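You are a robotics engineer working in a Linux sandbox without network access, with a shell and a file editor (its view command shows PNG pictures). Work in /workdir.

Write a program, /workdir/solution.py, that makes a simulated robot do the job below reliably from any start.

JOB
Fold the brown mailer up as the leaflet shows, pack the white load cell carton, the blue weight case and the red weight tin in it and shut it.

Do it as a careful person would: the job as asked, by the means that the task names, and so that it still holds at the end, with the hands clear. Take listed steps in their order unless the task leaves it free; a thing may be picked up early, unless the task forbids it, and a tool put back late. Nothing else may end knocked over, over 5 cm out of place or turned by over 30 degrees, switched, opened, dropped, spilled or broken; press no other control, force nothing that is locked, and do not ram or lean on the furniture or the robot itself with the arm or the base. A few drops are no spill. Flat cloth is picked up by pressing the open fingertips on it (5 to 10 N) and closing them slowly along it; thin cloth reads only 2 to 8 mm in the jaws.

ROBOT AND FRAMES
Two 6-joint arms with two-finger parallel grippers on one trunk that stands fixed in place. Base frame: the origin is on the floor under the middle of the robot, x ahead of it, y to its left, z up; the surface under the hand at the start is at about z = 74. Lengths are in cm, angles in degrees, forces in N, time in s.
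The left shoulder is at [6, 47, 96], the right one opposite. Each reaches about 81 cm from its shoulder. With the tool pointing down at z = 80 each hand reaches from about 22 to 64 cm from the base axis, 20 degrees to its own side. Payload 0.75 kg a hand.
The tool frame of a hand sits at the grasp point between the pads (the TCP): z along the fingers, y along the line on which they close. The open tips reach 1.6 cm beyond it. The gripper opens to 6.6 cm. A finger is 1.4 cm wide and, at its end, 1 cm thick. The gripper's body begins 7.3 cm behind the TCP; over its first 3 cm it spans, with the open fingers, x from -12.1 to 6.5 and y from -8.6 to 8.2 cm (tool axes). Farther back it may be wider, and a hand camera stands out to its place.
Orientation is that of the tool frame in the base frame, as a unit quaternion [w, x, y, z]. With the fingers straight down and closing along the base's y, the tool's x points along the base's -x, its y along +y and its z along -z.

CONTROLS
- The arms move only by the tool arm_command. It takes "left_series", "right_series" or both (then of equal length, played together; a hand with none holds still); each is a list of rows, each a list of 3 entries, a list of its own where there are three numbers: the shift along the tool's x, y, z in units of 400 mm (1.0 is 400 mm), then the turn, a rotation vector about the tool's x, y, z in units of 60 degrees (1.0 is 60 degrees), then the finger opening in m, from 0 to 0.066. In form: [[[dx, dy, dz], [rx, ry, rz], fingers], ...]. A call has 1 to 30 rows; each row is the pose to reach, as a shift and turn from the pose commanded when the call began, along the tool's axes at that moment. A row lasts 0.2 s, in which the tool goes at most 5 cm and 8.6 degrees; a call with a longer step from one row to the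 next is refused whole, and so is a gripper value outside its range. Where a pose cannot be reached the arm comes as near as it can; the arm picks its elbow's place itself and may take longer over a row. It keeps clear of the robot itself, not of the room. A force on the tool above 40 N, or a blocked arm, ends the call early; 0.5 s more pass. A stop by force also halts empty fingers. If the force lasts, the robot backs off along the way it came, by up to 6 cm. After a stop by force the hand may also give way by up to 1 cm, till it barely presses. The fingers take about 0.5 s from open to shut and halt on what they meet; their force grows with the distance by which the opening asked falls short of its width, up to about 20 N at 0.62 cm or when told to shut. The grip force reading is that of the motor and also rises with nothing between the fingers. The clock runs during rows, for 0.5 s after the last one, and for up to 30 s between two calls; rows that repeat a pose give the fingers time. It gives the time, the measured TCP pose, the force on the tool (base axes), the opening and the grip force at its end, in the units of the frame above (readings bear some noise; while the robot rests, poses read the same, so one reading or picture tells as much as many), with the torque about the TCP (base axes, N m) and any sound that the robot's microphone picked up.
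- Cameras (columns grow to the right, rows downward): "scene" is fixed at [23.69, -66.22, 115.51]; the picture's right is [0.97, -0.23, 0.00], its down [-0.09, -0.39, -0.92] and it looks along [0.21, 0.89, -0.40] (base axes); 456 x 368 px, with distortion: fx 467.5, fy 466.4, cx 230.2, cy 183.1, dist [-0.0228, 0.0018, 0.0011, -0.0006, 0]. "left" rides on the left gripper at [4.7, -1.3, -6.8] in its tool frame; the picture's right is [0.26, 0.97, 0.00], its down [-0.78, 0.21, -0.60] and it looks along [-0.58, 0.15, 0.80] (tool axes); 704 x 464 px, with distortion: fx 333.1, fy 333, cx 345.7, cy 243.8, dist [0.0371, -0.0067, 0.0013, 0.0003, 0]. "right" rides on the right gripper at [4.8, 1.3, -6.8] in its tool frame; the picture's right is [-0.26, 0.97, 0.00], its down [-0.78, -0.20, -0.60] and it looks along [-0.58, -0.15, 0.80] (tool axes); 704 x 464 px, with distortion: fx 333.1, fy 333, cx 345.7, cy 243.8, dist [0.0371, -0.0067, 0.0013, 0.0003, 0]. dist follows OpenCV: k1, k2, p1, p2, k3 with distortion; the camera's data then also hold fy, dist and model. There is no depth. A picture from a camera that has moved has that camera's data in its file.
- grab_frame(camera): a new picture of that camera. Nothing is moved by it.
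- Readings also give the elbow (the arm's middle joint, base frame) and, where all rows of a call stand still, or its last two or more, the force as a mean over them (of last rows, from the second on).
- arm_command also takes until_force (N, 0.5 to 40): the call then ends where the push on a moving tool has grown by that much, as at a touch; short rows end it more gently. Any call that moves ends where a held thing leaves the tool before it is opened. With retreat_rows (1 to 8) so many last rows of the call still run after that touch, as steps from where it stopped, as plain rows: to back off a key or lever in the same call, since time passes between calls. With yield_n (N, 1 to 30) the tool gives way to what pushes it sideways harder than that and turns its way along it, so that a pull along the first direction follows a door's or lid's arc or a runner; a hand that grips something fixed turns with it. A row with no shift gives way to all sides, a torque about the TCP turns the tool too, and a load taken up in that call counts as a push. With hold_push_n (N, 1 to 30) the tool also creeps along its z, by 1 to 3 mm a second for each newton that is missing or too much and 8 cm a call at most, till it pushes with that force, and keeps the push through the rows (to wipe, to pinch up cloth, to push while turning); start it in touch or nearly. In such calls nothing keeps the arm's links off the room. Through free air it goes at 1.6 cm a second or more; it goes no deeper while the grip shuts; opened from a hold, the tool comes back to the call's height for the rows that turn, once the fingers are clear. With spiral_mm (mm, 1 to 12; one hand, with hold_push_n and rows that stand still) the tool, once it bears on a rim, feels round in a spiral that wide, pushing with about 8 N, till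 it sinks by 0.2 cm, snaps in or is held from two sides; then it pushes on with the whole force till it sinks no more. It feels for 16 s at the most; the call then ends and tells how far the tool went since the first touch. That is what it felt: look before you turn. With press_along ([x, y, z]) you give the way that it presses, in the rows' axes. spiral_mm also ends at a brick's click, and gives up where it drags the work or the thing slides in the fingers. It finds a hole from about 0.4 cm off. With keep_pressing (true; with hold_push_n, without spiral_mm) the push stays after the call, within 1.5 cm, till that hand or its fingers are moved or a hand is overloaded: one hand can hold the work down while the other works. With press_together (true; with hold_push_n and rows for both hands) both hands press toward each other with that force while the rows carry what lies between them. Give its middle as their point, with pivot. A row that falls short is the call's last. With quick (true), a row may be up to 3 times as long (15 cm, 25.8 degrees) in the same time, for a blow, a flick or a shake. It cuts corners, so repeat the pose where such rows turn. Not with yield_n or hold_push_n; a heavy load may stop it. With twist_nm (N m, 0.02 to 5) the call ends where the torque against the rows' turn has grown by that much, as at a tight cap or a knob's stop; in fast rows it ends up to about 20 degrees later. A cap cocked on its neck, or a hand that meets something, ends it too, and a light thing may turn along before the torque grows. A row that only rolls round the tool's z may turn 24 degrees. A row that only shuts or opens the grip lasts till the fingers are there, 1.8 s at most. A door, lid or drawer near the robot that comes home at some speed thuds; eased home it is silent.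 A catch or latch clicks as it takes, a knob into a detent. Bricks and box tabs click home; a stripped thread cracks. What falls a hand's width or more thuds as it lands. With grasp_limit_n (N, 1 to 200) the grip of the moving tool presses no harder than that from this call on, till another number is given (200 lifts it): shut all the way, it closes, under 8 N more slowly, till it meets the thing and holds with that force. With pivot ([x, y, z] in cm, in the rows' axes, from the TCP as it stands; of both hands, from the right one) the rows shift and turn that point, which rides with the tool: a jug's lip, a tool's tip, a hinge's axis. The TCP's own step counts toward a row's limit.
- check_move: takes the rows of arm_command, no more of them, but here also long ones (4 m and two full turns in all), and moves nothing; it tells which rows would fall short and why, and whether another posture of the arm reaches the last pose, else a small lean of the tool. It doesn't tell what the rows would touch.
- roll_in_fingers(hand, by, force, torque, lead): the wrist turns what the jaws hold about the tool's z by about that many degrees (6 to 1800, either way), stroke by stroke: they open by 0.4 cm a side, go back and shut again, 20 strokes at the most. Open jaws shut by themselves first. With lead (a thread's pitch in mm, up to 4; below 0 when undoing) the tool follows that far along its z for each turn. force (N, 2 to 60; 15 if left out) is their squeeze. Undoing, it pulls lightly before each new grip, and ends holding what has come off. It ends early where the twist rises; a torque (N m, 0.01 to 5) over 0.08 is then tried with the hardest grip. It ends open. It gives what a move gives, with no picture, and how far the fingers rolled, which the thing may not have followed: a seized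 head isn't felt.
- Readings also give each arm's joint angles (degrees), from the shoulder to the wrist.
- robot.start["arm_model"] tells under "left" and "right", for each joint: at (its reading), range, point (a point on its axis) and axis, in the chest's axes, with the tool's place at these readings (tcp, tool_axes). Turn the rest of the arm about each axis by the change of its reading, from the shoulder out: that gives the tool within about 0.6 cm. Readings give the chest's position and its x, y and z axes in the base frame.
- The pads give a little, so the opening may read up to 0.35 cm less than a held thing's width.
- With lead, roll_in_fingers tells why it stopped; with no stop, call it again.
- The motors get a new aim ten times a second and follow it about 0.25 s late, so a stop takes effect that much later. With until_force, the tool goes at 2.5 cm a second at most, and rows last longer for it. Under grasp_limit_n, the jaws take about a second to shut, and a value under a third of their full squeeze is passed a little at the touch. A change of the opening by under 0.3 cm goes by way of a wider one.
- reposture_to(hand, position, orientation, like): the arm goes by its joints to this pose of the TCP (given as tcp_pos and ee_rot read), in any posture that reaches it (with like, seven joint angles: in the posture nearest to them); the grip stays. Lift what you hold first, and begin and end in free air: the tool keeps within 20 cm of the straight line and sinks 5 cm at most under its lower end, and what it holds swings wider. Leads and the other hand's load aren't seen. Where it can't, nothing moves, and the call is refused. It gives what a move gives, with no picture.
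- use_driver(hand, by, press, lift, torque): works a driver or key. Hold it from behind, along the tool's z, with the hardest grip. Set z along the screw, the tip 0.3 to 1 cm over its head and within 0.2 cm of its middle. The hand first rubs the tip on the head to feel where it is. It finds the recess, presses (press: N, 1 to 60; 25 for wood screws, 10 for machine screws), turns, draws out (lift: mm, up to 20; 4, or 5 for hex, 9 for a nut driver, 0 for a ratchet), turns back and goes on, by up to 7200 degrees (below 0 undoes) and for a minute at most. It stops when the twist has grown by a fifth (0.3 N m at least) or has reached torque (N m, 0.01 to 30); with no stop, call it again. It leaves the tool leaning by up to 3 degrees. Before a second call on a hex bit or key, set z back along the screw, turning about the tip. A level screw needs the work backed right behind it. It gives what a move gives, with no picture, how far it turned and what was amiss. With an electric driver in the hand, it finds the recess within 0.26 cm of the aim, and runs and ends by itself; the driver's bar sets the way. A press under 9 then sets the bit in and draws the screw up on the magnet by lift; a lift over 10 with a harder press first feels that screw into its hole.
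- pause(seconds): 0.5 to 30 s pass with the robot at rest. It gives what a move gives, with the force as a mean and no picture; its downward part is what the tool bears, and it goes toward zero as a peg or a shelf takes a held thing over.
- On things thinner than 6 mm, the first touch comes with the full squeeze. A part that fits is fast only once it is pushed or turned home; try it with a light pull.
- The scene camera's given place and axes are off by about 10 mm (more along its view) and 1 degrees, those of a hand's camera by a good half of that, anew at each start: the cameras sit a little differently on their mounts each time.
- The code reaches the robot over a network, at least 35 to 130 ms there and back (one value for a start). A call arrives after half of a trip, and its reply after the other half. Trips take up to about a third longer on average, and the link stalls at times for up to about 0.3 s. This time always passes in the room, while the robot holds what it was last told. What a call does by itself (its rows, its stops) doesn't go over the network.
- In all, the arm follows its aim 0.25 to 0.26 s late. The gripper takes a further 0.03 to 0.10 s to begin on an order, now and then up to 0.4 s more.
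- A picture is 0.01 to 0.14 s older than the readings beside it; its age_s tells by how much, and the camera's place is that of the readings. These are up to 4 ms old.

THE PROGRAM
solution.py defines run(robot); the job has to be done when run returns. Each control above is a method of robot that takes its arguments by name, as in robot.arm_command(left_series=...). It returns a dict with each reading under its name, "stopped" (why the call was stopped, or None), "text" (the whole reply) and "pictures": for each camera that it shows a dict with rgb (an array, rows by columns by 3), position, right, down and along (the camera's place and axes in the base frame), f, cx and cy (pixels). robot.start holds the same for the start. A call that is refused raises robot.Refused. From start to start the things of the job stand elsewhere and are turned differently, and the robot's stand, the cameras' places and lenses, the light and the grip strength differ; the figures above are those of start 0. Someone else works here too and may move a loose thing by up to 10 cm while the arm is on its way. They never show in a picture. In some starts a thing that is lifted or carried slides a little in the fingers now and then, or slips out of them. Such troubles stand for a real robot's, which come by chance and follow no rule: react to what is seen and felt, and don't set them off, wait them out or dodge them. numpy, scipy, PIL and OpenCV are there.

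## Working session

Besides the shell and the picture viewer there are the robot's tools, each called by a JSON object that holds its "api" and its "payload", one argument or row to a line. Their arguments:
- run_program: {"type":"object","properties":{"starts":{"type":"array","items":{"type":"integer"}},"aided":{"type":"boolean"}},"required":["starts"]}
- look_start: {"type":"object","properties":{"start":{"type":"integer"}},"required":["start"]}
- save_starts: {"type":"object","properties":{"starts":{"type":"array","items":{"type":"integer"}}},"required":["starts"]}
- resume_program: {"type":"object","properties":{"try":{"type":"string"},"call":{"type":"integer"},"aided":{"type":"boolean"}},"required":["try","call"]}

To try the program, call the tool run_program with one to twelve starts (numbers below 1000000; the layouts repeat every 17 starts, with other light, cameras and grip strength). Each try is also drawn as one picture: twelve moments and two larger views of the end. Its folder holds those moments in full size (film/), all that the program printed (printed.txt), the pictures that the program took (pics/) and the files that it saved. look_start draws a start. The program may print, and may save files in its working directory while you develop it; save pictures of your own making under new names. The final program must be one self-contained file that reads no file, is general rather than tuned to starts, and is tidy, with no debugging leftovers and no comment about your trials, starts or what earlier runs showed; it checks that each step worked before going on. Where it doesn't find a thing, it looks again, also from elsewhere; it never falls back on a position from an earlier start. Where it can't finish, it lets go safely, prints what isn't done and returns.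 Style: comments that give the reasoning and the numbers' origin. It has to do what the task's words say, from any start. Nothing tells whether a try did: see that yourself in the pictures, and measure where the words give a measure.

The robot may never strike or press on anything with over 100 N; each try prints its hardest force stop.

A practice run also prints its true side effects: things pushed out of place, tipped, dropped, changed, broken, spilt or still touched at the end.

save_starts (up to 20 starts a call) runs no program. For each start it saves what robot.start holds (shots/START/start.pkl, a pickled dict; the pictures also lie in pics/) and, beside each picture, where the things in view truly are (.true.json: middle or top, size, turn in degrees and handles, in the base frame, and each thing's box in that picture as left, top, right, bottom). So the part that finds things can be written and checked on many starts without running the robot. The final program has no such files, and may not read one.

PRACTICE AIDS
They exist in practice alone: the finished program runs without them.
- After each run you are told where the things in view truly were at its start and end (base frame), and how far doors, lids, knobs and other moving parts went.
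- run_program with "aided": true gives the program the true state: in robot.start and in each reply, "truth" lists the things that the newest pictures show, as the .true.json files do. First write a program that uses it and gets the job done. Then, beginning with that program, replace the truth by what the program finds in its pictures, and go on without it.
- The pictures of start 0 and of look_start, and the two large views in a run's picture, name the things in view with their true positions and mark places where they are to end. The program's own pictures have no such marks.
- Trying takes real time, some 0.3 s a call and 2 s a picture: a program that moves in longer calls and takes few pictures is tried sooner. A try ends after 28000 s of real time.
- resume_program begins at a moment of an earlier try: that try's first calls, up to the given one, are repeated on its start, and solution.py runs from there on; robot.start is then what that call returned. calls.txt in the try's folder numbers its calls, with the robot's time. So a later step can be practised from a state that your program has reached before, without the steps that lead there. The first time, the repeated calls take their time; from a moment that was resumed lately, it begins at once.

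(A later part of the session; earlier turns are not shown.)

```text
truly, at the start (base frame, cm): brown mailer middle [35.0, 32.6, 74.1], turned -122.0 degrees; white load cell carton middle [47.3, -9.5, 74.8], turned 36.0 degrees; brown mailer inside top [35.4, 32.4, 74.3], turned -122.0 degrees; blue weight case middle [28.9, -9.1, 74.8], turned 147.0 degrees; red weight tin middle [37.0, 0.9, 74.8], turned -141.0 degrees; brown mailer back wall middle [42.3, 28.0, 74.1], turned to -0.0 degrees (shut 90.0, open 0.0); brown mailer right outer wall middle [28.8, 22.7, 74.1], turned to -0.0 degrees (shut 90.0, open 0.0); brown mailer front wall middle [27.8, 37.2, 74.1], turned to 0.0 degrees (shut 90.0, open 0.0); brown mailer right back ear middle [36.3, 18.8, 74.1], turned to 0.0 degrees (shut 90.0, open 0.0); brown mailer left outer wall middle [41.3, 42.5, 74.1], turned to -0.0 degrees (shut 90.0, open 0.0); brown mailer right wall top middle [27.1, 19.9, 74.1], turned to 0.0 degrees (shut 90.0, open 0.0); brown mailer left back ear middle [48.0, 37.4, 74.1], turned to 0.0 degrees (shut 90.0, open 0.0); brown mailer right front ear middle [22.1, 27.8, 74.1], turned to -0.0 degrees (shut 90.0, open 0.0); brown mailer right inner wall middle [25.4, 17.2, 74.1], turned to 0.0 degrees (shut 90.0, open 0.0); brown mailer lid middle [49.4, 23.6, 74.1], turned to -0.0 degrees (shut 90.0, open 0.0); blue spacer middle [36.5, -19.0, 74.6], turned -86.0 degrees
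truly, at the end (base frame, cm): brown mailer middle [35.0, 32.6, 74.1], turned -122.0 degrees; white load cell carton middle [56.0, -20.2, 74.8], turned -60.0 degrees; brown mailer inside top [35.4, 32.4, 74.3], turned -122.0 degrees; blue weight case middle [28.9, -9.1, 74.8], turned 147.0 degrees; red weight tin middle [37.0, 0.9, 74.8], turned -141.0 degrees; balance base middle [36.5, -47.0, 76.8], turned -90.0 degrees; brown mailer left front ear middle [33.8, 46.4, 74.1], turned to -0.0 degrees (shut 90.0, open 0.0); brown mailer left outer wall middle [41.3, 42.5, 74.1], turned to -0.0 degrees (shut 90.0, open 0.0); brown mailer front wall middle [27.8, 37.2, 74.1], turned to 0.0 degrees (shut 90.0, open 0.0); brown mailer left wall top middle [43.0, 45.3, 74.1], turned to 0.0 degrees (shut 90.0, open 0.0); brown mailer left inner wall middle [44.7, 48.0, 74.1], turned to 0.0 degrees (shut 90.0, open 0.0); blue spacer middle [36.5, -27.5, 74.6], turned -95.0 degrees; pan pad middle [51.5, -41.5, 74.9], turned -90.0 degrees; brown mailer left back ear middle [48.0, 37.4, 74.1], turned to 0.0 degrees (shut 90.0, open 0.0); pan pad middle [52.1, -46.5, 74.9], turned -90.0 degrees; pan pad middle [52.1, -36.5, 74.9], turned -90.0 degrees
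truly, parts that move: brown mailer back wall turns from 90 (shut) to 0 (open) degrees: -0 at the start, -0 to -0 on the way, -0 at the end; brown mailer right outer wall turns from 90 (shut) to 0 (open) degrees: -0 at the start, -0 to -0 on the way, -0 at the end; brown mailer front wall turns from 90 (shut) to 0 (open) degrees: 0 at the start, 0 to 0 on the way, 0 at the end; brown mailer right back ear turns from 90 (shut) to 0 (open) degrees: 0 at the start, 0 to 0 on the way, 0 at the end; brown mailer left outer wall turns from 90 (shut) to 0 (open) degrees: -0 at the start, -0 to -0 on the way, -0 at the end; brown mailer right wall top turns from 90 (shut) to 0 (open) degrees: 0 at the start, 0 to 0 on the way, 0 at the end; brown mailer left back ear turns from 90 (shut) to 0 (open) degrees: 0 at the start, 0 to 0 on the way, 0 at the end; brown mailer right front ear turns from 90 (shut) to 0 (open) degrees: -0 at the start, -0 to -0 on the way, -0 at the end
.
GIVEUP could not move the blue weight case aside
real 178

start 13: the program ran to its end; ended at 1467 s after 596 calls; force stops 0; side effects: none; picture: runs/065_start13/film.png
truly, at the start (base frame, cm): brown mailer middle [32.3, 15.8, 74.1], turned -80.0 degrees; white load cell carton middle [53.3, -16.2, 74.8], turned -30.0 degrees; brown mailer inside top [32.7, 15.9, 74.3], turned -80.0 degrees; blue weight case middle [35.6, -15.3, 74.8], turned 76.0 degrees; red weight tin middle [42.3, -7.5, 74.8], turned 23.0 degrees; brown mailer right inner wall middle [35.5, -2.1, 74.1], turned to 0.0 degrees (shut 90.0, open 0.0); blue spacer middle [36.5, -29.0, 74.6], turned -86.0 degrees; brown mailer right wall top middle [35.0, 1.1, 74.1], turned to 0.0 degrees (shut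 90.0, open 0.0); brown mailer front wall middle [23.9, 14.3, 74.1], turned to 0.0 degrees (shut 90.0, open 0.0); thumb nut middle [44.0, -29.0, 74.7], turned 0.0 degrees; brown mailer back wall middle [40.8, 17.3, 74.1], turned to -0.0 degrees (shut 90.0, open 0.0); bar load cell middle [29.0, -33.5, 76.5], turned -90.0 degrees; brown mailer right outer wall middle [34.4, 4.2, 74.1], turned to -0.0 degrees (shut 90.0, open 0.0); brown mailer left outer wall middle [30.3, 27.4, 74.1], turned to -0.0 degrees (shut 90.0, open 0.0); brown mailer right front ear middle [26.0, 3.5, 74.1], turned to -0.0 degrees (shut 90.0, open 0.0); brown mailer right back ear middle [42.6, 6.5, 74.1], turned to 0.0 degrees (shut 90.0, open 0.0)
truly, at the end (base frame, cm): brown mailer middle [34.8, 2.8, 74.1], turned -83.0 degrees; blue spacer middle [36.5, -37.5, 74.6], turned -95.0 degrees; bar load cell middle [29.0, -33.5, 76.5], turned -90.0 degrees; balance base middle [36.5, -57.0, 76.8], turned -90.0 degrees; thumb nut middle [44.0, -37.0, 74.7], turned 0.0 degrees; blue spacer middle [36.5, -29.0, 74.6], turned -86.0 degrees; pan pad middle [51.5, -41.5, 74.9], turned -90.0 degrees; pan pad middle [52.1, -46.5, 74.9], turned -90.0 degrees; pan pad middle [51.5, -51.5, 74.9], turned -90.0 degrees; thumb nut middle [44.0, -29.0, 74.7], turned 0.0 degrees; bubble level middle [51.5, -35.5, 74.8], turned -90.0 degrees; pan pad middle [52.1, -56.5, 74.9], turned -90.0 degrees; overload stop middle [51.5, -29.0, 74.6], turned -90.0 degrees; display module middle [52.0, -64.8, 75.1], turned -90.0 degrees; brown mailer left wall top middle [33.8, 11.3, 80.0], turned to 85.3 degrees (shut 90.0, open 0.0); brown mailer left outer wall middle [33.8, 11.6, 77.1], turned to 89.5 degrees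 (shut 90.0, open 0.0)
truly, parts that move: brown mailer right inner wall turns from 90 (shut) to 0 (open) degrees: 0 at the start, 0 to 110.9 on the way, 95.2 at the end; brown mailer right wall top turns from 90 (shut) to 0 (open) degrees: 0 at the start, 0 to 97.7 on the way, 84 at the end; brown mailer front wall turns from 90 (shut) to 0 (open) degrees: 0 at the start, 0 to 145.2 on the way, 86.3 at the end; brown mailer back wall turns from 90 (shut) to 0 (open) degrees: -0 at the start, -0.1 to 151.7 on the way, 88.4 at the end; brown mailer right outer wall turns from 90 (shut) to 0 (open) degrees: -0 at the start, -0.1 to 90.9 on the way, 89.5 at the end; brown mailer left outer wall turns from 90 (shut) to 0 (open) degrees: -0 at the start, -0 to 90.5 on the way, 89.5 at the end; brown mailer right front ear turns from 90 (shut) to 0 (open) degrees: -0 at the start, -20 to 149.4 on the way, 89.5 at the end; brown mailer right back ear turns from 90 (shut) to 0 (open) degrees: 0 at the start, -47.8 to 145.5 on the way, 89.5 at the end
94
CKPT close 596 t 1467 pics 80 cpu 136
ALL DONE
real 1350

start 14: the program ran to its end; ended at 1604 s after 643 calls; force stops 0; side effects: none; picture: runs/065_start14/film.png
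truly, at the start (base frame, cm): brown mailer middle [30.6, 17.7, 74.1], turned -86.0 degrees; white load cell carton middle [55.1, -3.9, 74.8], turned -58.0 degrees; brown mailer inside top [31.0, 17.7, 74.3], turned -86.0 degrees; blue weight case middle [28.2, -13.3, 74.8], turned 74.0 degrees; red weight tin middle [47.9, -16.9, 74.8], turned -40.0 degrees; brown mailer right inner wall middle [31.9, -0.5, 74.1], turned to 0.0 degrees (shut 90.0, open 0.0); blue spacer middle [36.5, -29.0, 74.6], turned -86.0 degrees; brown mailer right wall top middle [31.7, 2.7, 74.1], turned to 0.0 degrees (shut 90.0, open 0.0); thumb nut middle [44.0, -29.0, 74.7], turned 0.0 degrees; bar load cell middle [29.0, -33.5, 76.5], turned -90.0 degrees; brown mailer right outer wall middle [31.4, 5.9, 74.1], turned to -0.0 degrees (shut 90.0, open 0.0); brown mailer back wall middle [39.1, 18.3, 74.1], turned to -0.0 degrees (shut 90.0, open 0.0); brown mailer front wall middle [22.1, 17.0, 74.1], turned to -0.0 degrees (shut 90.0, open 0.0); brown mailer right front ear middle [23.0, 6.1, 74.1], turned to -0.0 degrees (shut 90.0, open 0.0); brown mailer right back ear middle [39.8, 7.3, 74.1], turned to 0.0 degrees (shut 90.0, open 0.0); blue spacer middle [36.5, -37.5, 74.6], turned -95.0 degrees
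truly, at the end (base frame, cm): brown mailer middle [35.2, 2.7, 74.1], turned -86.0 degrees; blue spacer middle [36.5, -37.5, 74.6], turned -95.0 degrees; bar load cell middle [29.0, -33.5, 76.5], turned -90.0 degrees; balance base middle [36.5, -57.0, 76.8], turned -90.0 degrees; thumb nut middle [44.0, -37.0, 74.7], turned 0.0 degrees; blue spacer middle [36.5, -29.0, 74.6], turned -86.0 degrees; pan pad middle [51.5, -41.5, 74.9], turned -90.0 degrees; pan pad middle [52.1, -46.5, 74.9], turned -90.0 degrees; pan pad middle [51.5, -51.5, 74.9], turned -90.0 degrees; thumb nut middle [44.0, -29.0, 74.7], turned 0.0 degrees; bubble level middle [51.5, -35.5, 74.8], turned -90.0 degrees; pan pad middle [52.1, -56.5, 74.9], turned -90.0 degrees; overload stop middle [51.5, -29.0, 74.6], turned -90.0 degrees; display module middle [52.0, -64.8, 75.1], turned -90.0 degrees; brown mailer left wall top middle [34.7, 11.2, 80.0], turned to 83.2 degrees (shut 90.0, open 0.0); brown mailer left outer wall middle [34.6, 11.5, 77.1], turned to 89.5 degrees (shut 90.0, open 0.0)
truly, parts that move: brown mailer right inner wall turns from 90 (shut) to 0 (open) degrees: 0 at the start, 0 to 110.7 on the way, 95.6 at the end; brown mailer right wall top turns from 90 (shut) to 0 (open) degrees: 0 at the start, 0 to 96.3 on the way, 83.6 at the end; brown mailer right outer wall turns from 90 (shut) to 0 (open) degrees: -0 at the start, -0.1 to 92.2 on the way, 89.5 at the end; brown mailer back wall turns from 90 (shut) to 0 (open) degrees: -0 at the start, -0.1 to 157.7 on the way, 87.2 at the end; brown mailer front wall turns from 90 (shut) to 0 (open) degrees: -0 at the start, -0 to 142.5 on the way, 85.4 at the end; brown mailer right front ear turns from 90 (shut) to 0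 (open) degrees: -0 at the start, -12.6 to 148.8 on the way, 89.5 at the end; brown mailer right back ear turns from 90 (shut) to 0 (open) degrees: 0 at the start, -67.8 to 142.9 on the way, 89.5 at the end; brown mailer left outer wall turns from 90 (shut) to 0 (open) degrees: -0 at the start, -0.1 to 90.5 on the way, 89.5 at the end
5
CKPT close 643 t 1604 pics 102 cpu 156
ALL DONE
real 1444

start 15: the program ran to its end; ended at 1084 s after 523 calls; force stops 0; side effects: none; picture: runs/065_start15/film.png
truly, at the start (base frame, cm): brown mailer middle [33.2, 19.7, 74.1], turned -59.0 degrees; white load cell carton middle [45.0, -20.4, 74.8], turned -95.0 degrees; brown mailer inside top [33.6, 19.9, 74.3], turned -59.0 degrees; blue weight case middle [35.8, -12.8, 74.8], turned -155.0 degrees; red weight tin middle [28.2, -15.9, 74.8], turned 178.0 degrees; brown mailer right front ear middle [31.8, 5.9, 74.1], turned to -0.0 degrees (shut 90.0, open 0.0); blue spacer middle [36.5, -29.0, 74.6], turned -86.0 degrees; brown mailer right inner wall middle [42.7, 4.2, 74.1], turned to 0.0 degrees (shut 90.0, open 0.0); brown mailer right wall top middle [41.0, 6.9, 74.1], turned to 0.0 degrees (shut 90.0, open 0.0); thumb nut middle [44.0, -29.0, 74.7], turned 0.0 degrees; brown mailer right outer wall middle [39.3, 9.6, 74.1], turned to -0.0 degrees (shut 90.0, open 0.0); brown mailer front wall middle [26.0, 15.2, 74.1], turned to 0.0 degrees (shut 90.0, open 0.0); bar load cell middle [29.0, -33.5, 76.5], turned -90.0 degrees; brown mailer back wall middle [40.6, 24.1, 74.1], turned to -0.0 degrees (shut 90.0, open 0.0); overload stop middle [51.5, -29.0, 74.6], turned -90.0 degrees; brown mailer right back ear middle [46.1, 14.7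, 74.1], turned to 0.0 degrees (shut 90.0, open 0.0)
truly, at the end (base frame, cm): brown mailer middle [42.6, 6.1, 74.1], turned -90.0 degrees; white load cell carton middle [46.1, -21.3, 74.8], turned -150.0 degrees; brown mailer inside top [43.0, 6.1, 74.3], turned -90.0 degrees; blue weight case middle [56.7, -21.3, 74.8], turned 180.0 degrees; red weight tin middle [58.2, -30.5, 74.8], turned -113.0 degrees; blue spacer middle [36.5, -37.5, 74.6], turned -95.0 degrees; bar load cell middle [29.0, -33.5, 76.5], turned -90.0 degrees; balance base middle [36.5, -57.0, 76.8], turned -90.0 degrees; thumb nut middle [44.0, -37.0, 74.7], turned 0.0 degrees; blue spacer middle [36.5, -29.0, 74.6], turned -86.0 degrees; pan pad middle [51.5, -41.5, 74.9], turned -90.0 degrees; pan pad middle [52.1, -46.5, 74.9], turned -90.0 degrees; pan pad middle [51.5, -51.5, 74.9], turned -90.0 degrees; thumb nut middle [44.0, -29.0, 74.7], turned 0.0 degrees; bubble level middle [51.5, -35.5, 74.8], turned -90.0 degrees; pan pad middle [52.1, -56.5, 74.9], turned -90.0 degrees
truly, parts that move: brown mailer right front ear turns from 90 (shut) to 0 (open) degrees: -0 at the start, -20 to 151.9 on the way, 89.5 at the end; brown mailer right inner wall turns from 90 (shut) to 0 (open) degrees: 0 at the start, 0 to 110.8 on the way, 95.1 at the end; brown mailer right wall top turns from 90 (shut) to 0 (open) degrees: 0 at the start, 0 to 96.8 on the way, 84.5 at the end; brown mailer right outer wall turns from 90 (shut) to 0 (open) degrees: -0 at the start, -0 to 91.1 on the way, 89.6 at the end; brown mailer front wall turns from 90 (shut) to 0 (open) degrees: 0 at the start, 0 to 145.2 on the way, 89.5 at the end; brown mailer back wall turns from 90 (shut) to 0 (open) degrees: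 -0 at the start, -0.1 to 159.4 on the way, 91.3 at the end; brown mailer right back ear turns from 90 (shut) to 0 (open) degrees: 0 at the start, -73.5 to 144.9 on the way, 89.5 at the end; brown mailer left lid wing turns from 90 (shut) to 0 (open) degrees: 0 at the start, -4.5 to 92.5 on the way, 12.8 at the end
 Linner 65/42
GIVEUP could not lock the left wall
real 1100

start 16: the program ran to its end; ended at 966 s after 461 calls; force stops 0; side effects: none; picture: runs/065_start16/film.png
truly, at the start (base frame, cm): brown mailer middle [37.3, 21.1, 74.1], turned -69.0 degrees; white load cell carton middle [58.6, -10.7, 74.8], turned 112.0 degrees; brown mailer inside top [37.6, 21.2, 74.3], turned -69.0 degrees; blue weight case middle [34.4, -8.9, 74.8], turned -28.0 degrees; red weight tin middle [42.5, -17.6, 74.8], turned -76.0 degrees; brown mailer back wall middle [45.3, 24.1, 74.1], turned to -0.0 degrees (shut 90.0, open 0.0); brown mailer left back ear middle [41.3, 34.3, 74.1], turned to 0.0 degrees (shut 90.0, open 0.0); brown mailer lid middle [53.1, 27.0, 74.1], turned to -0.0 degrees (shut 90.0, open 0.0); brown mailer left lid wing middle [49.8, 36.3, 74.1], turned to 0.0 degrees (shut 90.0, open 0.0); brown mailer left outer wall middle [33.1, 32.1, 74.1], turned to -0.0 degrees (shut 90.0, open 0.0); brown mailer left wall top middle [32.0, 35.1, 74.1], turned to 0.0 degrees (shut 90.0, open 0.0); brown mailer right back ear middle [49.0, 13.8, 74.1], turned to 0.0 degrees (shut 90.0, open 0.0); brown mailer left inner wall middle [30.9, 38.1, 74.1], turned to 0.0 degrees (shut 90.0, open 0.0); brown mailer right lid wing middle [56.7, 17.9, 74.1], turned to 0.0 degrees (shut 90.0, open 0.0); brown mailer front wall middle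 [29.3, 18.1, 74.1], turned to 0.0 degrees (shut 90.0, open 0.0); brown mailer tuck flap middle [60.6, 29.8, 74.1], turned to -0.0 degrees (shut 90.0, open 0.0)
truly, at the end (base frame, cm): brown mailer middle [42.3, 5.8, 74.1], turned -87.0 degrees; white load cell carton middle [55.0, -18.3, 74.8], turned 61.0 degrees; brown mailer inside top [42.7, 5.9, 74.3], turned -87.0 degrees; blue weight case middle [59.3, -27.4, 74.8], turned 30.0 degrees; red weight tin middle [42.9, -23.2, 74.8], turned -85.0 degrees; blue spacer middle [36.5, -37.5, 74.6], turned -95.0 degrees; bar load cell middle [29.0, -33.5, 76.5], turned -90.0 degrees; balance base middle [36.5, -57.0, 76.8], turned -90.0 degrees; thumb nut middle [44.0, -37.0, 74.7], turned 0.0 degrees; blue spacer middle [36.5, -29.0, 74.6], turned -86.0 degrees; pan pad middle [51.5, -41.5, 74.9], turned -90.0 degrees; pan pad middle [52.1, -46.5, 74.9], turned -90.0 degrees; pan pad middle [51.5, -51.5, 74.9], turned -90.0 degrees; thumb nut middle [44.0, -29.0, 74.7], turned 0.0 degrees; bubble level middle [51.5, -35.5, 74.8], turned -90.0 degrees; pan pad middle [52.1, -56.5, 74.9], turned -90.0 degrees
truly, parts that move: brown mailer back wall turns from 90 (shut) to 0 (open) degrees: -0 at the start, -0.1 to 149.9 on the way, 83.2 at the end; brown mailer left back ear turns from 90 (shut) to 0 (open) degrees: 0 at the start, -40.8 to 147.4 on the way, 88.1 at the end; brown mailer lid turns from 90 (shut) to 0 (open) degrees: -0 at the start, -53.2 to 5.5 on the way, -50.2 at the end; brown mailer left lid wing turns from 90 (shut) to 0 (open) degrees: 0 at the start, -5.7 to 94 on the way, 9.3 at the end; brown mailer left outer wall turns from 90 (shut) to 0 (open) degrees: -0 at the start, -0 to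 0.4 on the way, 0.3 at the end; brown mailer left wall top turns from 90 (shut) to 0 (open) degrees: 0 at the start, 0 to 0.1 on the way, -0 at the end; brown mailer right back ear turns from 90 (shut) to 0 (open) degrees: 0 at the start, -40.8 to 147.7 on the way, 87.8 at the end; brown mailer left inner wall turns from 90 (shut) to 0 (open) degrees: 0 at the start, -0.1 to 0 on the way, -0.1 at the end
 Rinner 64/52
GIVEUP could not lock the right wall
real 948

start 20: the program ran to its end; ended at 306 s after 141 calls; force stops 0; side effects: none; picture: runs/065_start20/film.png
truly, at the start (base frame, cm): brown mailer middle [48.9, 13.7, 74.1], turned 34.0 degrees; white load cell carton middle [55.8, -3.9, 74.8], turned -131.0 degrees; brown mailer inside top [48.6, 14.0, 74.3], turned 34.0 degrees; blue weight case middle [42.9, -12.8, 74.8], turned -116.0 degrees; red weight tin middle [50.7, -19.6, 74.8], turned 115.0 degrees; brown mailer left back ear middle [35.1, 14.6, 74.1], turned to 0.0 degrees (shut 90.0, open 0.0); brown mailer left wall top middle [36.4, 5.4, 74.1], turned to 0.0 degrees (shut 90.0, open 0.0); brown mailer left outer wall middle [39.1, 7.2, 74.1], turned to -0.0 degrees (shut 90.0, open 0.0); brown mailer left inner wall middle [33.7, 3.6, 74.1], turned to 0.0 degrees (shut 90.0, open 0.0); brown mailer left lid wing middle [31.2, 22.4, 74.1], turned to 0.0 degrees (shut 90.0, open 0.0); brown mailer back wall middle [44.1, 20.8, 74.1], turned to -0.0 degrees (shut 90.0, open 0.0); brown mailer lid middle [39.5, 27.8, 74.1], turned to -0.0 degrees (shut 90.0, open 0.0); brown mailer left front ear middle [44.4, 0.6, 74.1], turned to -0.0 degrees (shut 90.0, open 0.0); brown mailer front wall middle [53.6,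 6.6, 74.1], turned to 0.0 degrees (shut 90.0, open 0.0); brown mailer tuck flap middle [35.0, 34.5, 74.1], turned to -0.0 degrees (shut 90.0, open 0.0); brown mailer right back ear middle [53.3, 26.8, 74.1], turned to 0.0 degrees (shut 90.0, open 0.0)
truly, at the end (base frame, cm): brown mailer middle [48.9, 13.7, 74.1], turned 34.0 degrees; white load cell carton middle [55.8, -3.9, 74.8], turned -131.0 degrees; brown mailer inside top [48.6, 14.0, 74.3], turned 34.0 degrees; blue weight case middle [42.9, -12.8, 74.8], turned -116.0 degrees; red weight tin middle [50.7, -19.6, 74.8], turned 115.0 degrees; bar load cell middle [34.0, -33.5, 76.5], turned -90.0 degrees; blue spacer middle [41.5, -37.5, 74.6], turned -95.0 degrees; brown mailer tuck flap middle [35.0, 34.5, 74.1], turned to -0.0 degrees (shut 90.0, open 0.0); balance base middle [41.5, -57.0, 76.8], turned -90.0 degrees; thumb nut middle [49.0, -37.0, 74.7], turned 0.0 degrees; blue spacer middle [41.5, -29.0, 74.6], turned -86.0 degrees; brown mailer lid middle [39.5, 27.8, 74.1], turned to -0.0 degrees (shut 90.0, open 0.0); brown mailer right lid wing middle [47.6, 33.3, 74.1], turned to 0.0 degrees (shut 90.0, open 0.0); thumb nut middle [49.0, -29.0, 74.7], turned 0.0 degrees; brown mailer left lid wing middle [31.2, 22.4, 74.1], turned to 0.0 degrees (shut 90.0, open 0.0); pan pad middle [56.5, -41.5, 74.9], turned -90.0 degrees
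truly, parts that move: brown mailer left back ear turns from 90 (shut) to 0 (open) degrees: 0 at the start, 0 to 0 on the way, 0 at the end; brown mailer left wall top turns from 90 (shut) to 0 (open) degrees: 0 at the start, 0 to 0 on the way, 0 at the end; brown mailer left outer wall turns from 90 (shut) to 0 (open) degrees: -0 at the start, -0 to -0 on the way, -0 at the end; brown mailer left inner wall turns from 90 (shut) to 0 (open) degrees: 0 at the start, 0 to 0 on the way, 0 at the end; brown mailer left lid wing turns from 90 (shut) to 0 (open) degrees: 0 at the start, 0 to 0 on the way, 0 at the end; brown mailer back wall turns from 90 (shut) to 0 (open) degrees: -0 at the start, -0 to -0 on the way, -0 at the end; brown mailer lid turns from 90 (shut) to 0 (open) degrees: -0 at the start, -0 to -0 on the way, -0 at the end; brown mailer left front ear turns from 90 (shut) to 0 (open) degrees: -0 at the start, -0 to -0 on the way, -0 at the end
e seen.
GIVEUP could not find the blue weight case
real 325
```

```bash
cd /workdir; ls; wc -l src/*.py; cat dev/lg.sh; ls runs | tail -20; df -h /workdir | tail -1
```

```text
dev
pics
runs
shots
solution.py
src
start0
   112 src/10_maths.py
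   223 src/20_arm.py
   105 src/30_mailer.py
   104 src/40_space.py
   376 src/50_vision.py
   121 src/55_table.py
   264 src/60_worker.py
   193 src/70_carry.py
   341 src/80_fold.py
   170 src/85_lid.py
   161 src/90_job.py
  2170 total
#!/bin/bash
# lg.sh run_dir from_stage   (condensed log)
awk -v s="CKPT $2" 'f||s=="CKPT "{print} index($0,s)==1{f=1}' runs/$1/log.txt | grep -v "^   touch" | sed 's/\[0.1 0.1 0.[12]\] //; s/  */ /g; s/While trying to/!/' | cut -c1-${3:-140} | grep -v "^ *File\|^ *~\|^ *\^\|Traceback\|^ lambda\|^ self\|^ raise\|^ getattr\|^$"
062_start4
063_start1
063_start11
063_start3
063_start5
063_start7
063_start9
064_start11
065_start0
065_start10
065_start12
065_start13
065_start14
065_start15
065_start16
065_start2
065_start20
065_start4
065_start6
065_start8
/dev/vda        252G  2.1G   80G   3% /
```

```bash
cd /workdir; cat src/80_fold.py
```

```text
# ---------------------------------------------------------------------------------------------- folding the box

# Creased card springs back to two thirds of (peak angle - 10.5) if the peak is held for 20 s. So walls and ears
# are bent to about 150 degrees to stand at 85. Each push needs the other hand to hold the card, in line with it.
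DWELL = 20
WING_GRIP = pose((18, 9.6, CARD / 2), turn(EZ * -10) @ tool(0, 90, 90))
# For each push: the holding hand, its spot on the card, its orientation (out of the other's way) and force.
HOLDS = {'left wing': ('right', (13.2, -5.5), tool(50, 35, -130), 12),
         'back': ('right', (-3.5, -5), tool(90, 25, -165), 15),
         'front': ('right', (2, -10), tool(68, 33, -78), 15),
         'left': ('right', (-0.8, -4.5), tool(170, 18, -95), 15),
         'right': ('left', (0, 4), tool(90, 22, 92), 13)}
EAR_PUSHES = {'left back ear': tool(-170, 38, 115), 'left front ear': tool(-198, 30, 90),
              'right back ear': tool(140, 33, -115), 'right front ear': tool(170, 30, -90)}


class Folder(Carrier):
    """Slides the blank into place and folds its walls. Poses and loads here are in the mailer's frame."""

    def work(self, hand, rows):
        """Play rows while the holding hand bears the reaction; where that hand gives way, the mailer has too."""
        M = self.mailer.pose
        loads = [np.zeros(6) if row.load is None else np.resize(np.r_[row.load, 0, 0, 0], 6) for row in rows]
        loads = [(load.reshape(2, 3) @ M[:3, :3].T).ravel() for load in loads]
        series = {hand: [Row(M @ row.pose, row.grip, load) for row, load in zip(rows, loads)]}
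        held = self.held
        if held:
            series[held.hand] = [Row(held.pose, 0, -held.force * EZ - load[:3] * vec(1, 1, 0)) for load in loads]
        finished = self.play(series)
        if held:
            self.held = held._replace(tip=self.tip(held.hand)[:3, 3])
            self.mailer.place = self.mailer.place + (self.held.tip - held.tip) * vec(1, 1, 0)
        return finished

    def tow(self, place):
        """One stroke of sliding the blank under pressed fingertips: one hand shifts it, two also turn it.

        The card creeps under the fingers and follows some 88 % of their way.
        """
        centre, goal = (apply(flat_pose(*p), BLANK_CENTRE) for p in (self.mailer.place, place))
        way, swing = (goal - centre) / 0.88, np.clip(wrap(place[2] - self.mailer.place[2]) / 0.88, -45, 45)
        if np.linalg.norm(way) > 4 or abs(swing) < 2.5:
            swing, spots = 0, {'left' if centre[1] > 0 else 'right': centre}
        else:
            spots = {hand: min(self.inner_points(), key=lambda p: np.linalg.norm(
                p - centre - turn(EZ * -swing / 2) @ vec(0, 11.5 * SIDE[hand], 0))) for hand in HANDS}
        self.stand_by(*(set(HANDS) - set(spots)))
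        landed = {}
        for hand, spot in spots.items():
            R = tool(0, 10 if len(spots) == 2 else 0, 130 * SIDE[hand])
            T = pose((*spot[:2], TABLE + CARD + support(R, EZ)), R)
            self.fly(hand, shift(0, 0, 4) @ T, 0)
            landed[hand] = self.touch(hand, T, 7)
        series, count = {}, math.ceil((np.linalg.norm(way) + abs(swing) / 5) / 0.6)
        for hand, T in landed.items():
            path = [T[:3, 3] + way * s + (turn(EZ * swing * s) - np.eye(3)) @ (T[:3, 3] - centre) for s in steps(0, 1, count)]
            drags = unit(np.diff([T[:3, 3], *path], axis=0)) * 2.5  # the table's friction
            series[hand] = [Row(pose(p, T[:3, :3]), 0, drag - 7 * EZ) for p, drag in zip(path, drags)]
            series[hand] += [series[hand][-1]._replace(load=-7 * EZ)] * 2
        self.play(series)
        self.play({hand: self.line(hand, [shift(0, 0, 1) @ self.aim(hand)], pace=0.3)
                   + [Row(shift(0, 0, 4) @ self.aim(hand), 0)] for hand in landed})
        heading = self.mailer.place[2] + swing * 0.88
        self.mailer.place = np.r_[(centre + way * 0.88 - turn(EZ * heading) @ BLANK_CENTRE)[:2], heading]

    def inner_points(self):
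        """Points of the blank that have card all round them for 2 cm."""
        card = self.mailer.points()
        ring = np.c_[BEARINGS[::3] * 2.6, np.zeros(12)]
        return card[cKDTree(card).query(card[:, None] + ring)[0].max(1) < 0.65]

    def catch_edge(self, hand, T, outward):
        """Slide a fingertip along the table up to the card's edge, and press it there so that friction can lift it."""
        def at(out, up=0.0):
            return self.mailer.pose @ shift(*(outward * out + EZ * up)) @ T

        self.fly(hand, at(0.7, 4), 0)
        level = self.touch(hand, at(0.7), 2)[2, 3] - at(0.7)[2, 3]
        n, before = self.mailer.pose[:3, :3] @ outward, -0.7
        for force in (3, 4.5, 6, 7.5):  # the table's friction may stop the finger short
            self.move(hand, at(-0.1, level), pace=0.4, rest=2, load=-force * n - 2 * EZ)
            depth = (at(0)[:3, 3] - self.tip(hand)[:3, 3]) @ n
            if depth > 0.1 or (depth > -0.3 and depth - before < 0.08):
                break
            before = depth
        self.play({hand: [Row(at(-0.1, level + 0.12 * s), 0, -(force + (3 - force) * s) * n - 2 * (1 - s) * EZ)
                          for s in np.linspace(0, 1, 10)]})

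    def swing(self, hand, stance, hinge, axis, angles, width):
        """Bend a crease through the angles. stance(angle) gives the hand's pose, the point pushed and a preload.

        The arms are soft, so the crease's resistance (0.025 N cm a degree and cm, less than half of that once
        it yields at 10.5 degrees) is allowed for, and more is added while the finger lags.
        """
        def row(angle):
            T, point, preload = stance(angle)
            tangent = np.cross(axis, point - hinge)
            moment = 0.025 * width * max(0, min(angle, 10.5 + 0.445 * (angle - 10.5)))
            force = unit(tangent) * np.clip(moment / np.linalg.norm(tangent) + extra, -2, 14) + preload
            return Row(T, 0, np.r_[force, np.cross(point - T[:3, 3], force)])

        extra = 0
        for start, end in zip(angles, angles[1:]):
            count = math.ceil(max(2, abs(end - start) / 4, gap(stance(start)[0], stance(end)[0])[0] / 0.8))
            self.work(hand, [row(angle) for angle in steps(start, end, count)])
            T, point, _ = stance(end)
            reached = apply(inv(self.mailer.pose) @ self.tip(hand) @ inv(T), point)
            extra += 1.5 * (point - reached) @ unit(np.cross(axis, point - hinge))

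    def lift_flap(self, hand, name, spot, bearing, length, width, yaw, peak):
        """Raise a flat flap by friction on its edge, slip the finger under it, and bend it over to the peak angle."""
        outward, hinge = vec(*cos_sin(bearing), 0), vec(*spot, CARD / 2)

        def way(angle):
            return outward * cos_sin(angle)[0] + EZ * cos_sin(angle)[1]

        def stance(angle):
            lean = np.interp(angle, (15, 60, 150), (0, 25, 35))
            depth = np.interp(angle, (0, 30, 45, 65, 85), (0, 0.1, 0.3, 0.9, 1.3))
            on_edge = angle + lean < 90  # first the finger's side meets the edge, then its end meets the flap's face
            point = hinge + way(angle - 90) * CARD / 2 + way(angle) * (length - depth * (not on_edge))
            corner = point - way(90 - lean) * depth * on_edge
            return (pose(corner + way(-lean) * 0.9, tool(yaw, lean, bearing)), point,
                    -way(angle) * np.interp(angle, (45, 70), (3, 0)))

        start = self.mailer.angles[name] - 12
        if start < 15:
            start = 1.5
            self.catch_edge(hand, stance(0)[0], outward)
        else:
            self.fly(hand, self.mailer.pose @ shift(*(outward * 2.5 + EZ)) @ stance(start)[0], 0)
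            self.move(hand, self.mailer.pose @ stance(start)[0], pace=0.8)
        self.swing(hand, stance, hinge, np.cross(outward, EZ), [*np.arange(start, peak - 4, 10), peak, peak], width)
        if peak > 100:
            self.wait(DWELL)
        self.work(hand, [Row(stance(angle)[0], 0) for angle in np.arange(peak - 5, 0.55 * peak - 12, -5)])
        self.move(hand, shift(*(self.mailer.pose[:3, :3] @ outward * 2 + 6 * EZ)) @ self.aim(hand))

    def lift_wing(self):
        """The lid's left wing is raised first, as a handle: the back wall has no free edge of its own."""
        self.hold(*HOLDS['left wing'])
        self.outcomes = [{'left wing': 45}, {'left wing': 5}]
        self.lift_flap('left', 'left wing', (18.1, 7.7), 90, 4.85, 10, 0, 98)

    def raise_back(self):
        """Pinch the wing and carry it so that the back wall bends over while the lid folds away behind it."""
        wing = self.mailer.angles['left wing']
        course = np.array([(0, 0, max(wing, 48)), (20, 0, 35), (40, 0, 20), (60, 0, 10), (100, -5, 0), (115, -17, 0),
                           (130, -40, 0), (155, -88, 0)])  # back wall, lid and wing; the hand stays above the walls

        def grip_at(back, lid, wing):
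            return frames({'back': back, 'lid': lid, 'left wing': wing})['left wing'] @ WING_GRIP

        def stance(back):
            lid, wing = (np.interp(back, course[:, 0], column) for column in course.T[1:])
            return grip_at(back, lid, wing), apply(frames({'back': back})['back'], (11.42, 5, CARD / 2)), np.zeros(3)

        self.hold(*HOLDS['back'], 'left wing')
        start, wing = max(0, self.mailer.angles['back']), self.mailer.angles['left wing']
        # Over the table the hand cannot lie flatter than a wing at 48 degrees; it is lowered to meet a flatter one.
        steep = max(wing, 48 - start)
        T = self.mailer.pose @ grip_at(start, self.mailer.angles['lid'], steep)
        face = self.mailer.frames({'left wing': steep})['left wing'][:3, 2]
        under = shift(*face * math.radians(wing - steep) * 4.8) @ T
        self.fly('left', under @ shift(0, 0, -5), 2.4)
        self.move('left', under @ shift(0, 0, -3.5), rest=1, free=True)
        self.move('left', under @ shift(0, 0, -2), T, pace=0.7, rest=1)
        self.jaws('left', 0)
        if self.width('left') < 0.08:
            raise Snag('the fingers missed the wing')
        self.outcomes = [{'back': 83, 'lid': -48, 'left wing': 8, 'left back ear': -8, 'right back ear': -8},
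                         {'back': 20, 'lid': 0, 'left wing': 30}]
        self.swing('left', stance, PANELS['back'].hinge, PANELS['back'].axis, [*np.arange(start, 151, 10), 155, 155], 17)
        self.wait(DWELL)
        self.move('left', *[self.mailer.pose @ grip_at(*angles) for angles in steps(course[-1], (86, -48, 8), 4)], pace=0.7)
        self.release('right')
        self.move('left', flat_pose(*FOLD + (0.3, 0, 0)) @ grip_at(86, -48, 8), pace=0.7, rest=1)
        self.mailer.place = FOLD.copy()
        self.jaws('left', 3)
        self.move('left', self.aim('left') @ shift(0, 0, -6), pace=1)

    def raise_front(self):
        self.hold(*HOLDS['front'])
        self.outcomes = [{'front': 85, 'left front ear': 0, 'right front ear': 0}, {'front': 5}]
        self.lift_flap('left', 'front', (-5.65, -6), 180, 5.7, 17, -90, 148)

    def fold_ear(self, name):
        """Push the ear round with a fingertip, low down so that its wall is not bent along."""
        hand, wall, _ = name.split()
        self.hold(*HOLDS[hand])
        F, R = frames(self.mailer.angles)[wall], EAR_PUSHES[name]
        hinge = apply(F, PANELS[name].hinge + EX * (5.65 + 1.6) * (1 if wall == 'back' else -1))
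        axis = F[:3, :3] @ PANELS[name].axis

        def stance(angle):
            spoke = turn(axis * angle) @ EY * SIDE[hand]
            face = np.cross(spoke, axis)
            return pose(hinge + 3.7 * spoke + face * (support(R, face) + CARD / 2), R), hinge + 3.7 * spoke, np.zeros(3)

        start = self.mailer.angles[name] - 15
        T = self.mailer.pose @ stance(start)[0]
        self.fly(hand, shift(0, 4 * SIDE[hand], 2) @ T if start < 15 else shift(0, 0, 6) @ T, 0)
        self.move(hand, T, pace=1.5, free=True)
        self.outcomes = [{name: 87}, {name: 10}]
        self.swing(hand, stance, hinge, axis, [start, *np.arange(start + 30, 140, 20), 148, 148], 5.3)
        self.wait(DWELL)
        self.work(hand, [Row(stance(angle)[0], 0) for angle in range(142, 75, -6)])
        self.move(hand, shift(0, 2 * SIDE[hand], 8) @ self.aim(hand), pace=1.5)

    def pinch_wall(self, hand, R=tool(), x=0.0):
        """Grip the finished double wall on the hand's own side."""
        T = self.mailer.at((x, 8.5 * SIDE[hand], 2.5), R)
        self.fly(hand, shift(0, 0, 6) @ T, 3)
        self.move(hand, T, pace=1.2, rest=1)
        self.jaws(hand, 0)
        if not 0.5 < self.width(hand) < 1.6:  # two layers and their gap measure 0.95
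            raise Snag('the fingers missed the wall')
        return T

    def hold_for_side(self, hand):
        if hand == 'right':
            self.hold(*HOLDS['right'])
        elif not (self.held and self.width(self.held.hand) > 0.5):
            self.release(*HANDS)
            self.stand_by('left')
            self.held = Hold('right', self.pinch_wall('right'), 8, self.tip('right')[:3, 3])
            self.confirm()

    def roll_side(self, hand):
        """Lift the side flap by its edge, raise the outer wall, and roll the inner wall over it with open jaws.

        The course is counted by the inner wall's total turn: flat at 0, upright at 90, hanging inside at 270.
        """
        s, (outer, top, inner) = SIDE[hand], (f'{hand} {part}' for part in ('outer', 'top', 'inner'))
        upright = 6 if hand == 'right' else 0  # the right hand needs this lean to reach

        def way(angle):
            return vec(0, s * cos_sin(angle)[0], cos_sin(angle)[1])

        def resistance(angle):
            return 7.5 * min(1, angle / 12) * (1 + angle / 300)  # N cm for these 11 cm creases

        def stance(total):
            raised = np.interp(total - ahead, (0, 91), (0, 91))
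            rolled = (total - raised) * np.interp(total, (200, 270), (0.53, 0.5))
            root = vec(0, 8.82 * s, CARD / 2)
            hinge, along, face = root + 5.83 * way(raised) + 0.65 * way(raised + rolled), way(total), way(total - 90)
            lean = max(np.interp(total, (8, 35, 70, 120, 170, 220, 245), (0, 40, 40, 20, upright, upright, 0)),
                       0.7 * (91 - raised) * (total > 120))
            depth, on_edge = np.interp(total, (0, 20, 30, 50, 205, 240), (0, 0.1, 0.3, 2.8, 2.8, 0.5)), total + lean < 90
            point = hinge + face * CARD / 2 + along * (5.48 - depth * (not on_edge))
            corner = point - way(90 - lean) * depth * on_edge + way(-lean) * np.interp(total + lean, (160, 200), (0.9, 0))
            # Late in the roll the second finger keeps the outer wall upright.
            behind = root + 5.83 * way(raised) + way(-lean) * np.interp(total, (200, 235), (1.4, 0.15))
            grip = (np.interp(total, (105, 165), (0, 5)) if total <= 165 and ahead == 50 else
                    np.clip((behind - corner) @ way(-lean), 0, 5))
            push = resistance(total - raised - rolled) / ((point - hinge) @ along)
            levers = s * np.cross(point - root, [-face, along])[:, 0]
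            rub = np.clip((1.2 * resistance(raised) - push * levers[0]) / max(levers[1], 1), 0, push) * (60 < total < 200)
            force = (along * (rub - np.interp(total, (35, 55), (3, 0))) - face * push if total < 215 else
                     -EZ * push * abs(face[2]))
            return pose(corner + way(-lean) * grip / 2, tool(0, lean, 90 * s)), grip, force, point

        def row(total):
            T, grip, force, point = stance(total)
            return Row(T, grip, np.r_[force + extra, np.cross(point - T[:3, 3], force + extra)])

        self.hold_for_side(hand)
        if self.mailer.angles[outer] > 20:
            self.look(outer)
        angles, extra = self.mailer.angles, np.zeros(3)
        start = angles[outer] + angles[top] + angles[inner]
        ahead = 50  # how far the inner wall has turned when the outer one begins to rise
        if start > 125:  # it has sprung back from a roll: come down astride it and draw it in again
            ahead = start - angles[outer]
            T, grip = stance(start)[:2]
            self.fly(hand, self.mailer.pose @ shift(0, 1.5 * s, 3.5) @ T, grip)
            self.move(hand, self.mailer.pose @ shift(0, 0.5 * s, 0.8) @ T, pace=0.8, free=True)
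        elif start > 30:  # its edge is already off the table
            start = 50
            self.fly(hand, self.mailer.pose @ shift(0, 5 * s, 1) @ stance(50)[0], 0)
            self.move(hand, self.mailer.pose @ stance(50)[0], pace=0.8)
        else:
            start = 1.5
            self.catch_edge(hand, stance(0)[0], way(0))
        self.outcomes = [{outer: 90, top: 81, inner: 98}, {outer: 52, top: 50, inner: 64}, {outer: 5, top: 5, inner: 5}]
        for end in range(int(start) // 10 * 10 + 10, 241, 10):
            self.work(hand, [row(total) for total in steps(start, end, 5 if end < 55 else 3)])
            lag = stance(end)[0][:3, 3] - (inv(self.mailer.pose) @ self.tip(hand))[:3, 3]
            if lag[2] < -1.5:
                raise Snag(f'the {hand} wall does not roll in')
            if end > 200:  # with the jaws astride the wall, the box hardly needs holding
                self.held = self.held._replace(force=6)
            start, extra = end, np.clip(extra + lag * vec(1, end > 55, 0), -3, 3)
        self.latch(hand)

    def latch(self, hand):
        """Shut the jaws low on the two walls, which scrapes the tabs over the floor to their slots; bearing down
        any earlier would jam them. Then bear down and ease the grip till the jaws slide and drag the tabs in."""
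        def stroke(a, b, count):  # from one (opening, height, downward push) to another
            rows = [Row(pose((0, SIDE[hand] * min(8.97 - grip / 2, 8.5), z), tool()), grip, -push * EZ)
                    for grip, z, push in steps(a, b, count)]
            return self.work(hand, rows) or self.work(hand, rows[-2:]) or self.work(hand, rows[-1:] * 2)

        self.heard = ''
        stroke((3.2, 1.7, 0), (2.4, 1.6, 0), 3)
        stroke((2.4, 1.6, 0), (1.3, 1.8, 0), 5)
        stroke((1.3, 1.8, 0), (0.3, 1.8, 0), 3)
        if self.width(hand) < 1.4:
            stroke((0.3, 1.8, 0), (0.3, 1.7, 22), 5)
            if self.heard.count('click') < 2:
                stroke((0.3, 1.7, 22), (0.8, 1.3, 22), 6)
        stroke((0.8, 1.2, 10), (1.3, 1.1, 2), 3)
        stroke((2.4, 1.4, 0), (2.4, 1.4, 0), 3)
        self.rise(hand, 7)
        if self.heard.count('click') < 2:
            self.press_ridge(hand)

    def press_ridge(self, hand):
        """Tabs that only stand over their slots go home when the wall's top is pressed."""
        R = tool(0, 8, 90 * SIDE[hand]) if hand == 'right' else tool()
        if hand in self.unsure:
            self.anchor(hand)
        self.move(hand, self.mailer.at((0, 8.4 * SIDE[hand], 8), R), grip=0, rest=2, free=True)
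        self.move(hand, self.mailer.at((0, 8.4 * SIDE[hand], 6.6), R), pace=0.5)
        for force in (10, 16):
            self.move(hand, self.mailer.at((0, 8.4 * SIDE[hand], 6.1), R), load=-force * EZ, rest=3)
        self.rise(hand, 4)

    def drag(self, place):
        """Move the box by one of its finished walls."""
        hand = 'right' if self.mailer.place[1] < 9 else 'left'
        self.release(*HANDS)
        self.stand_by(OTHER[hand])
        grip = inv(self.mailer.pose) @ self.pinch_wall(hand, tool(0, 10, 180), -1)
        self.move(hand, flat_pose(*place) @ grip, pace=0.8, rest=1)
        self.mailer.place = place.copy()
        self.jaws(hand, 2.5)
        self.rise(hand, 7)
```

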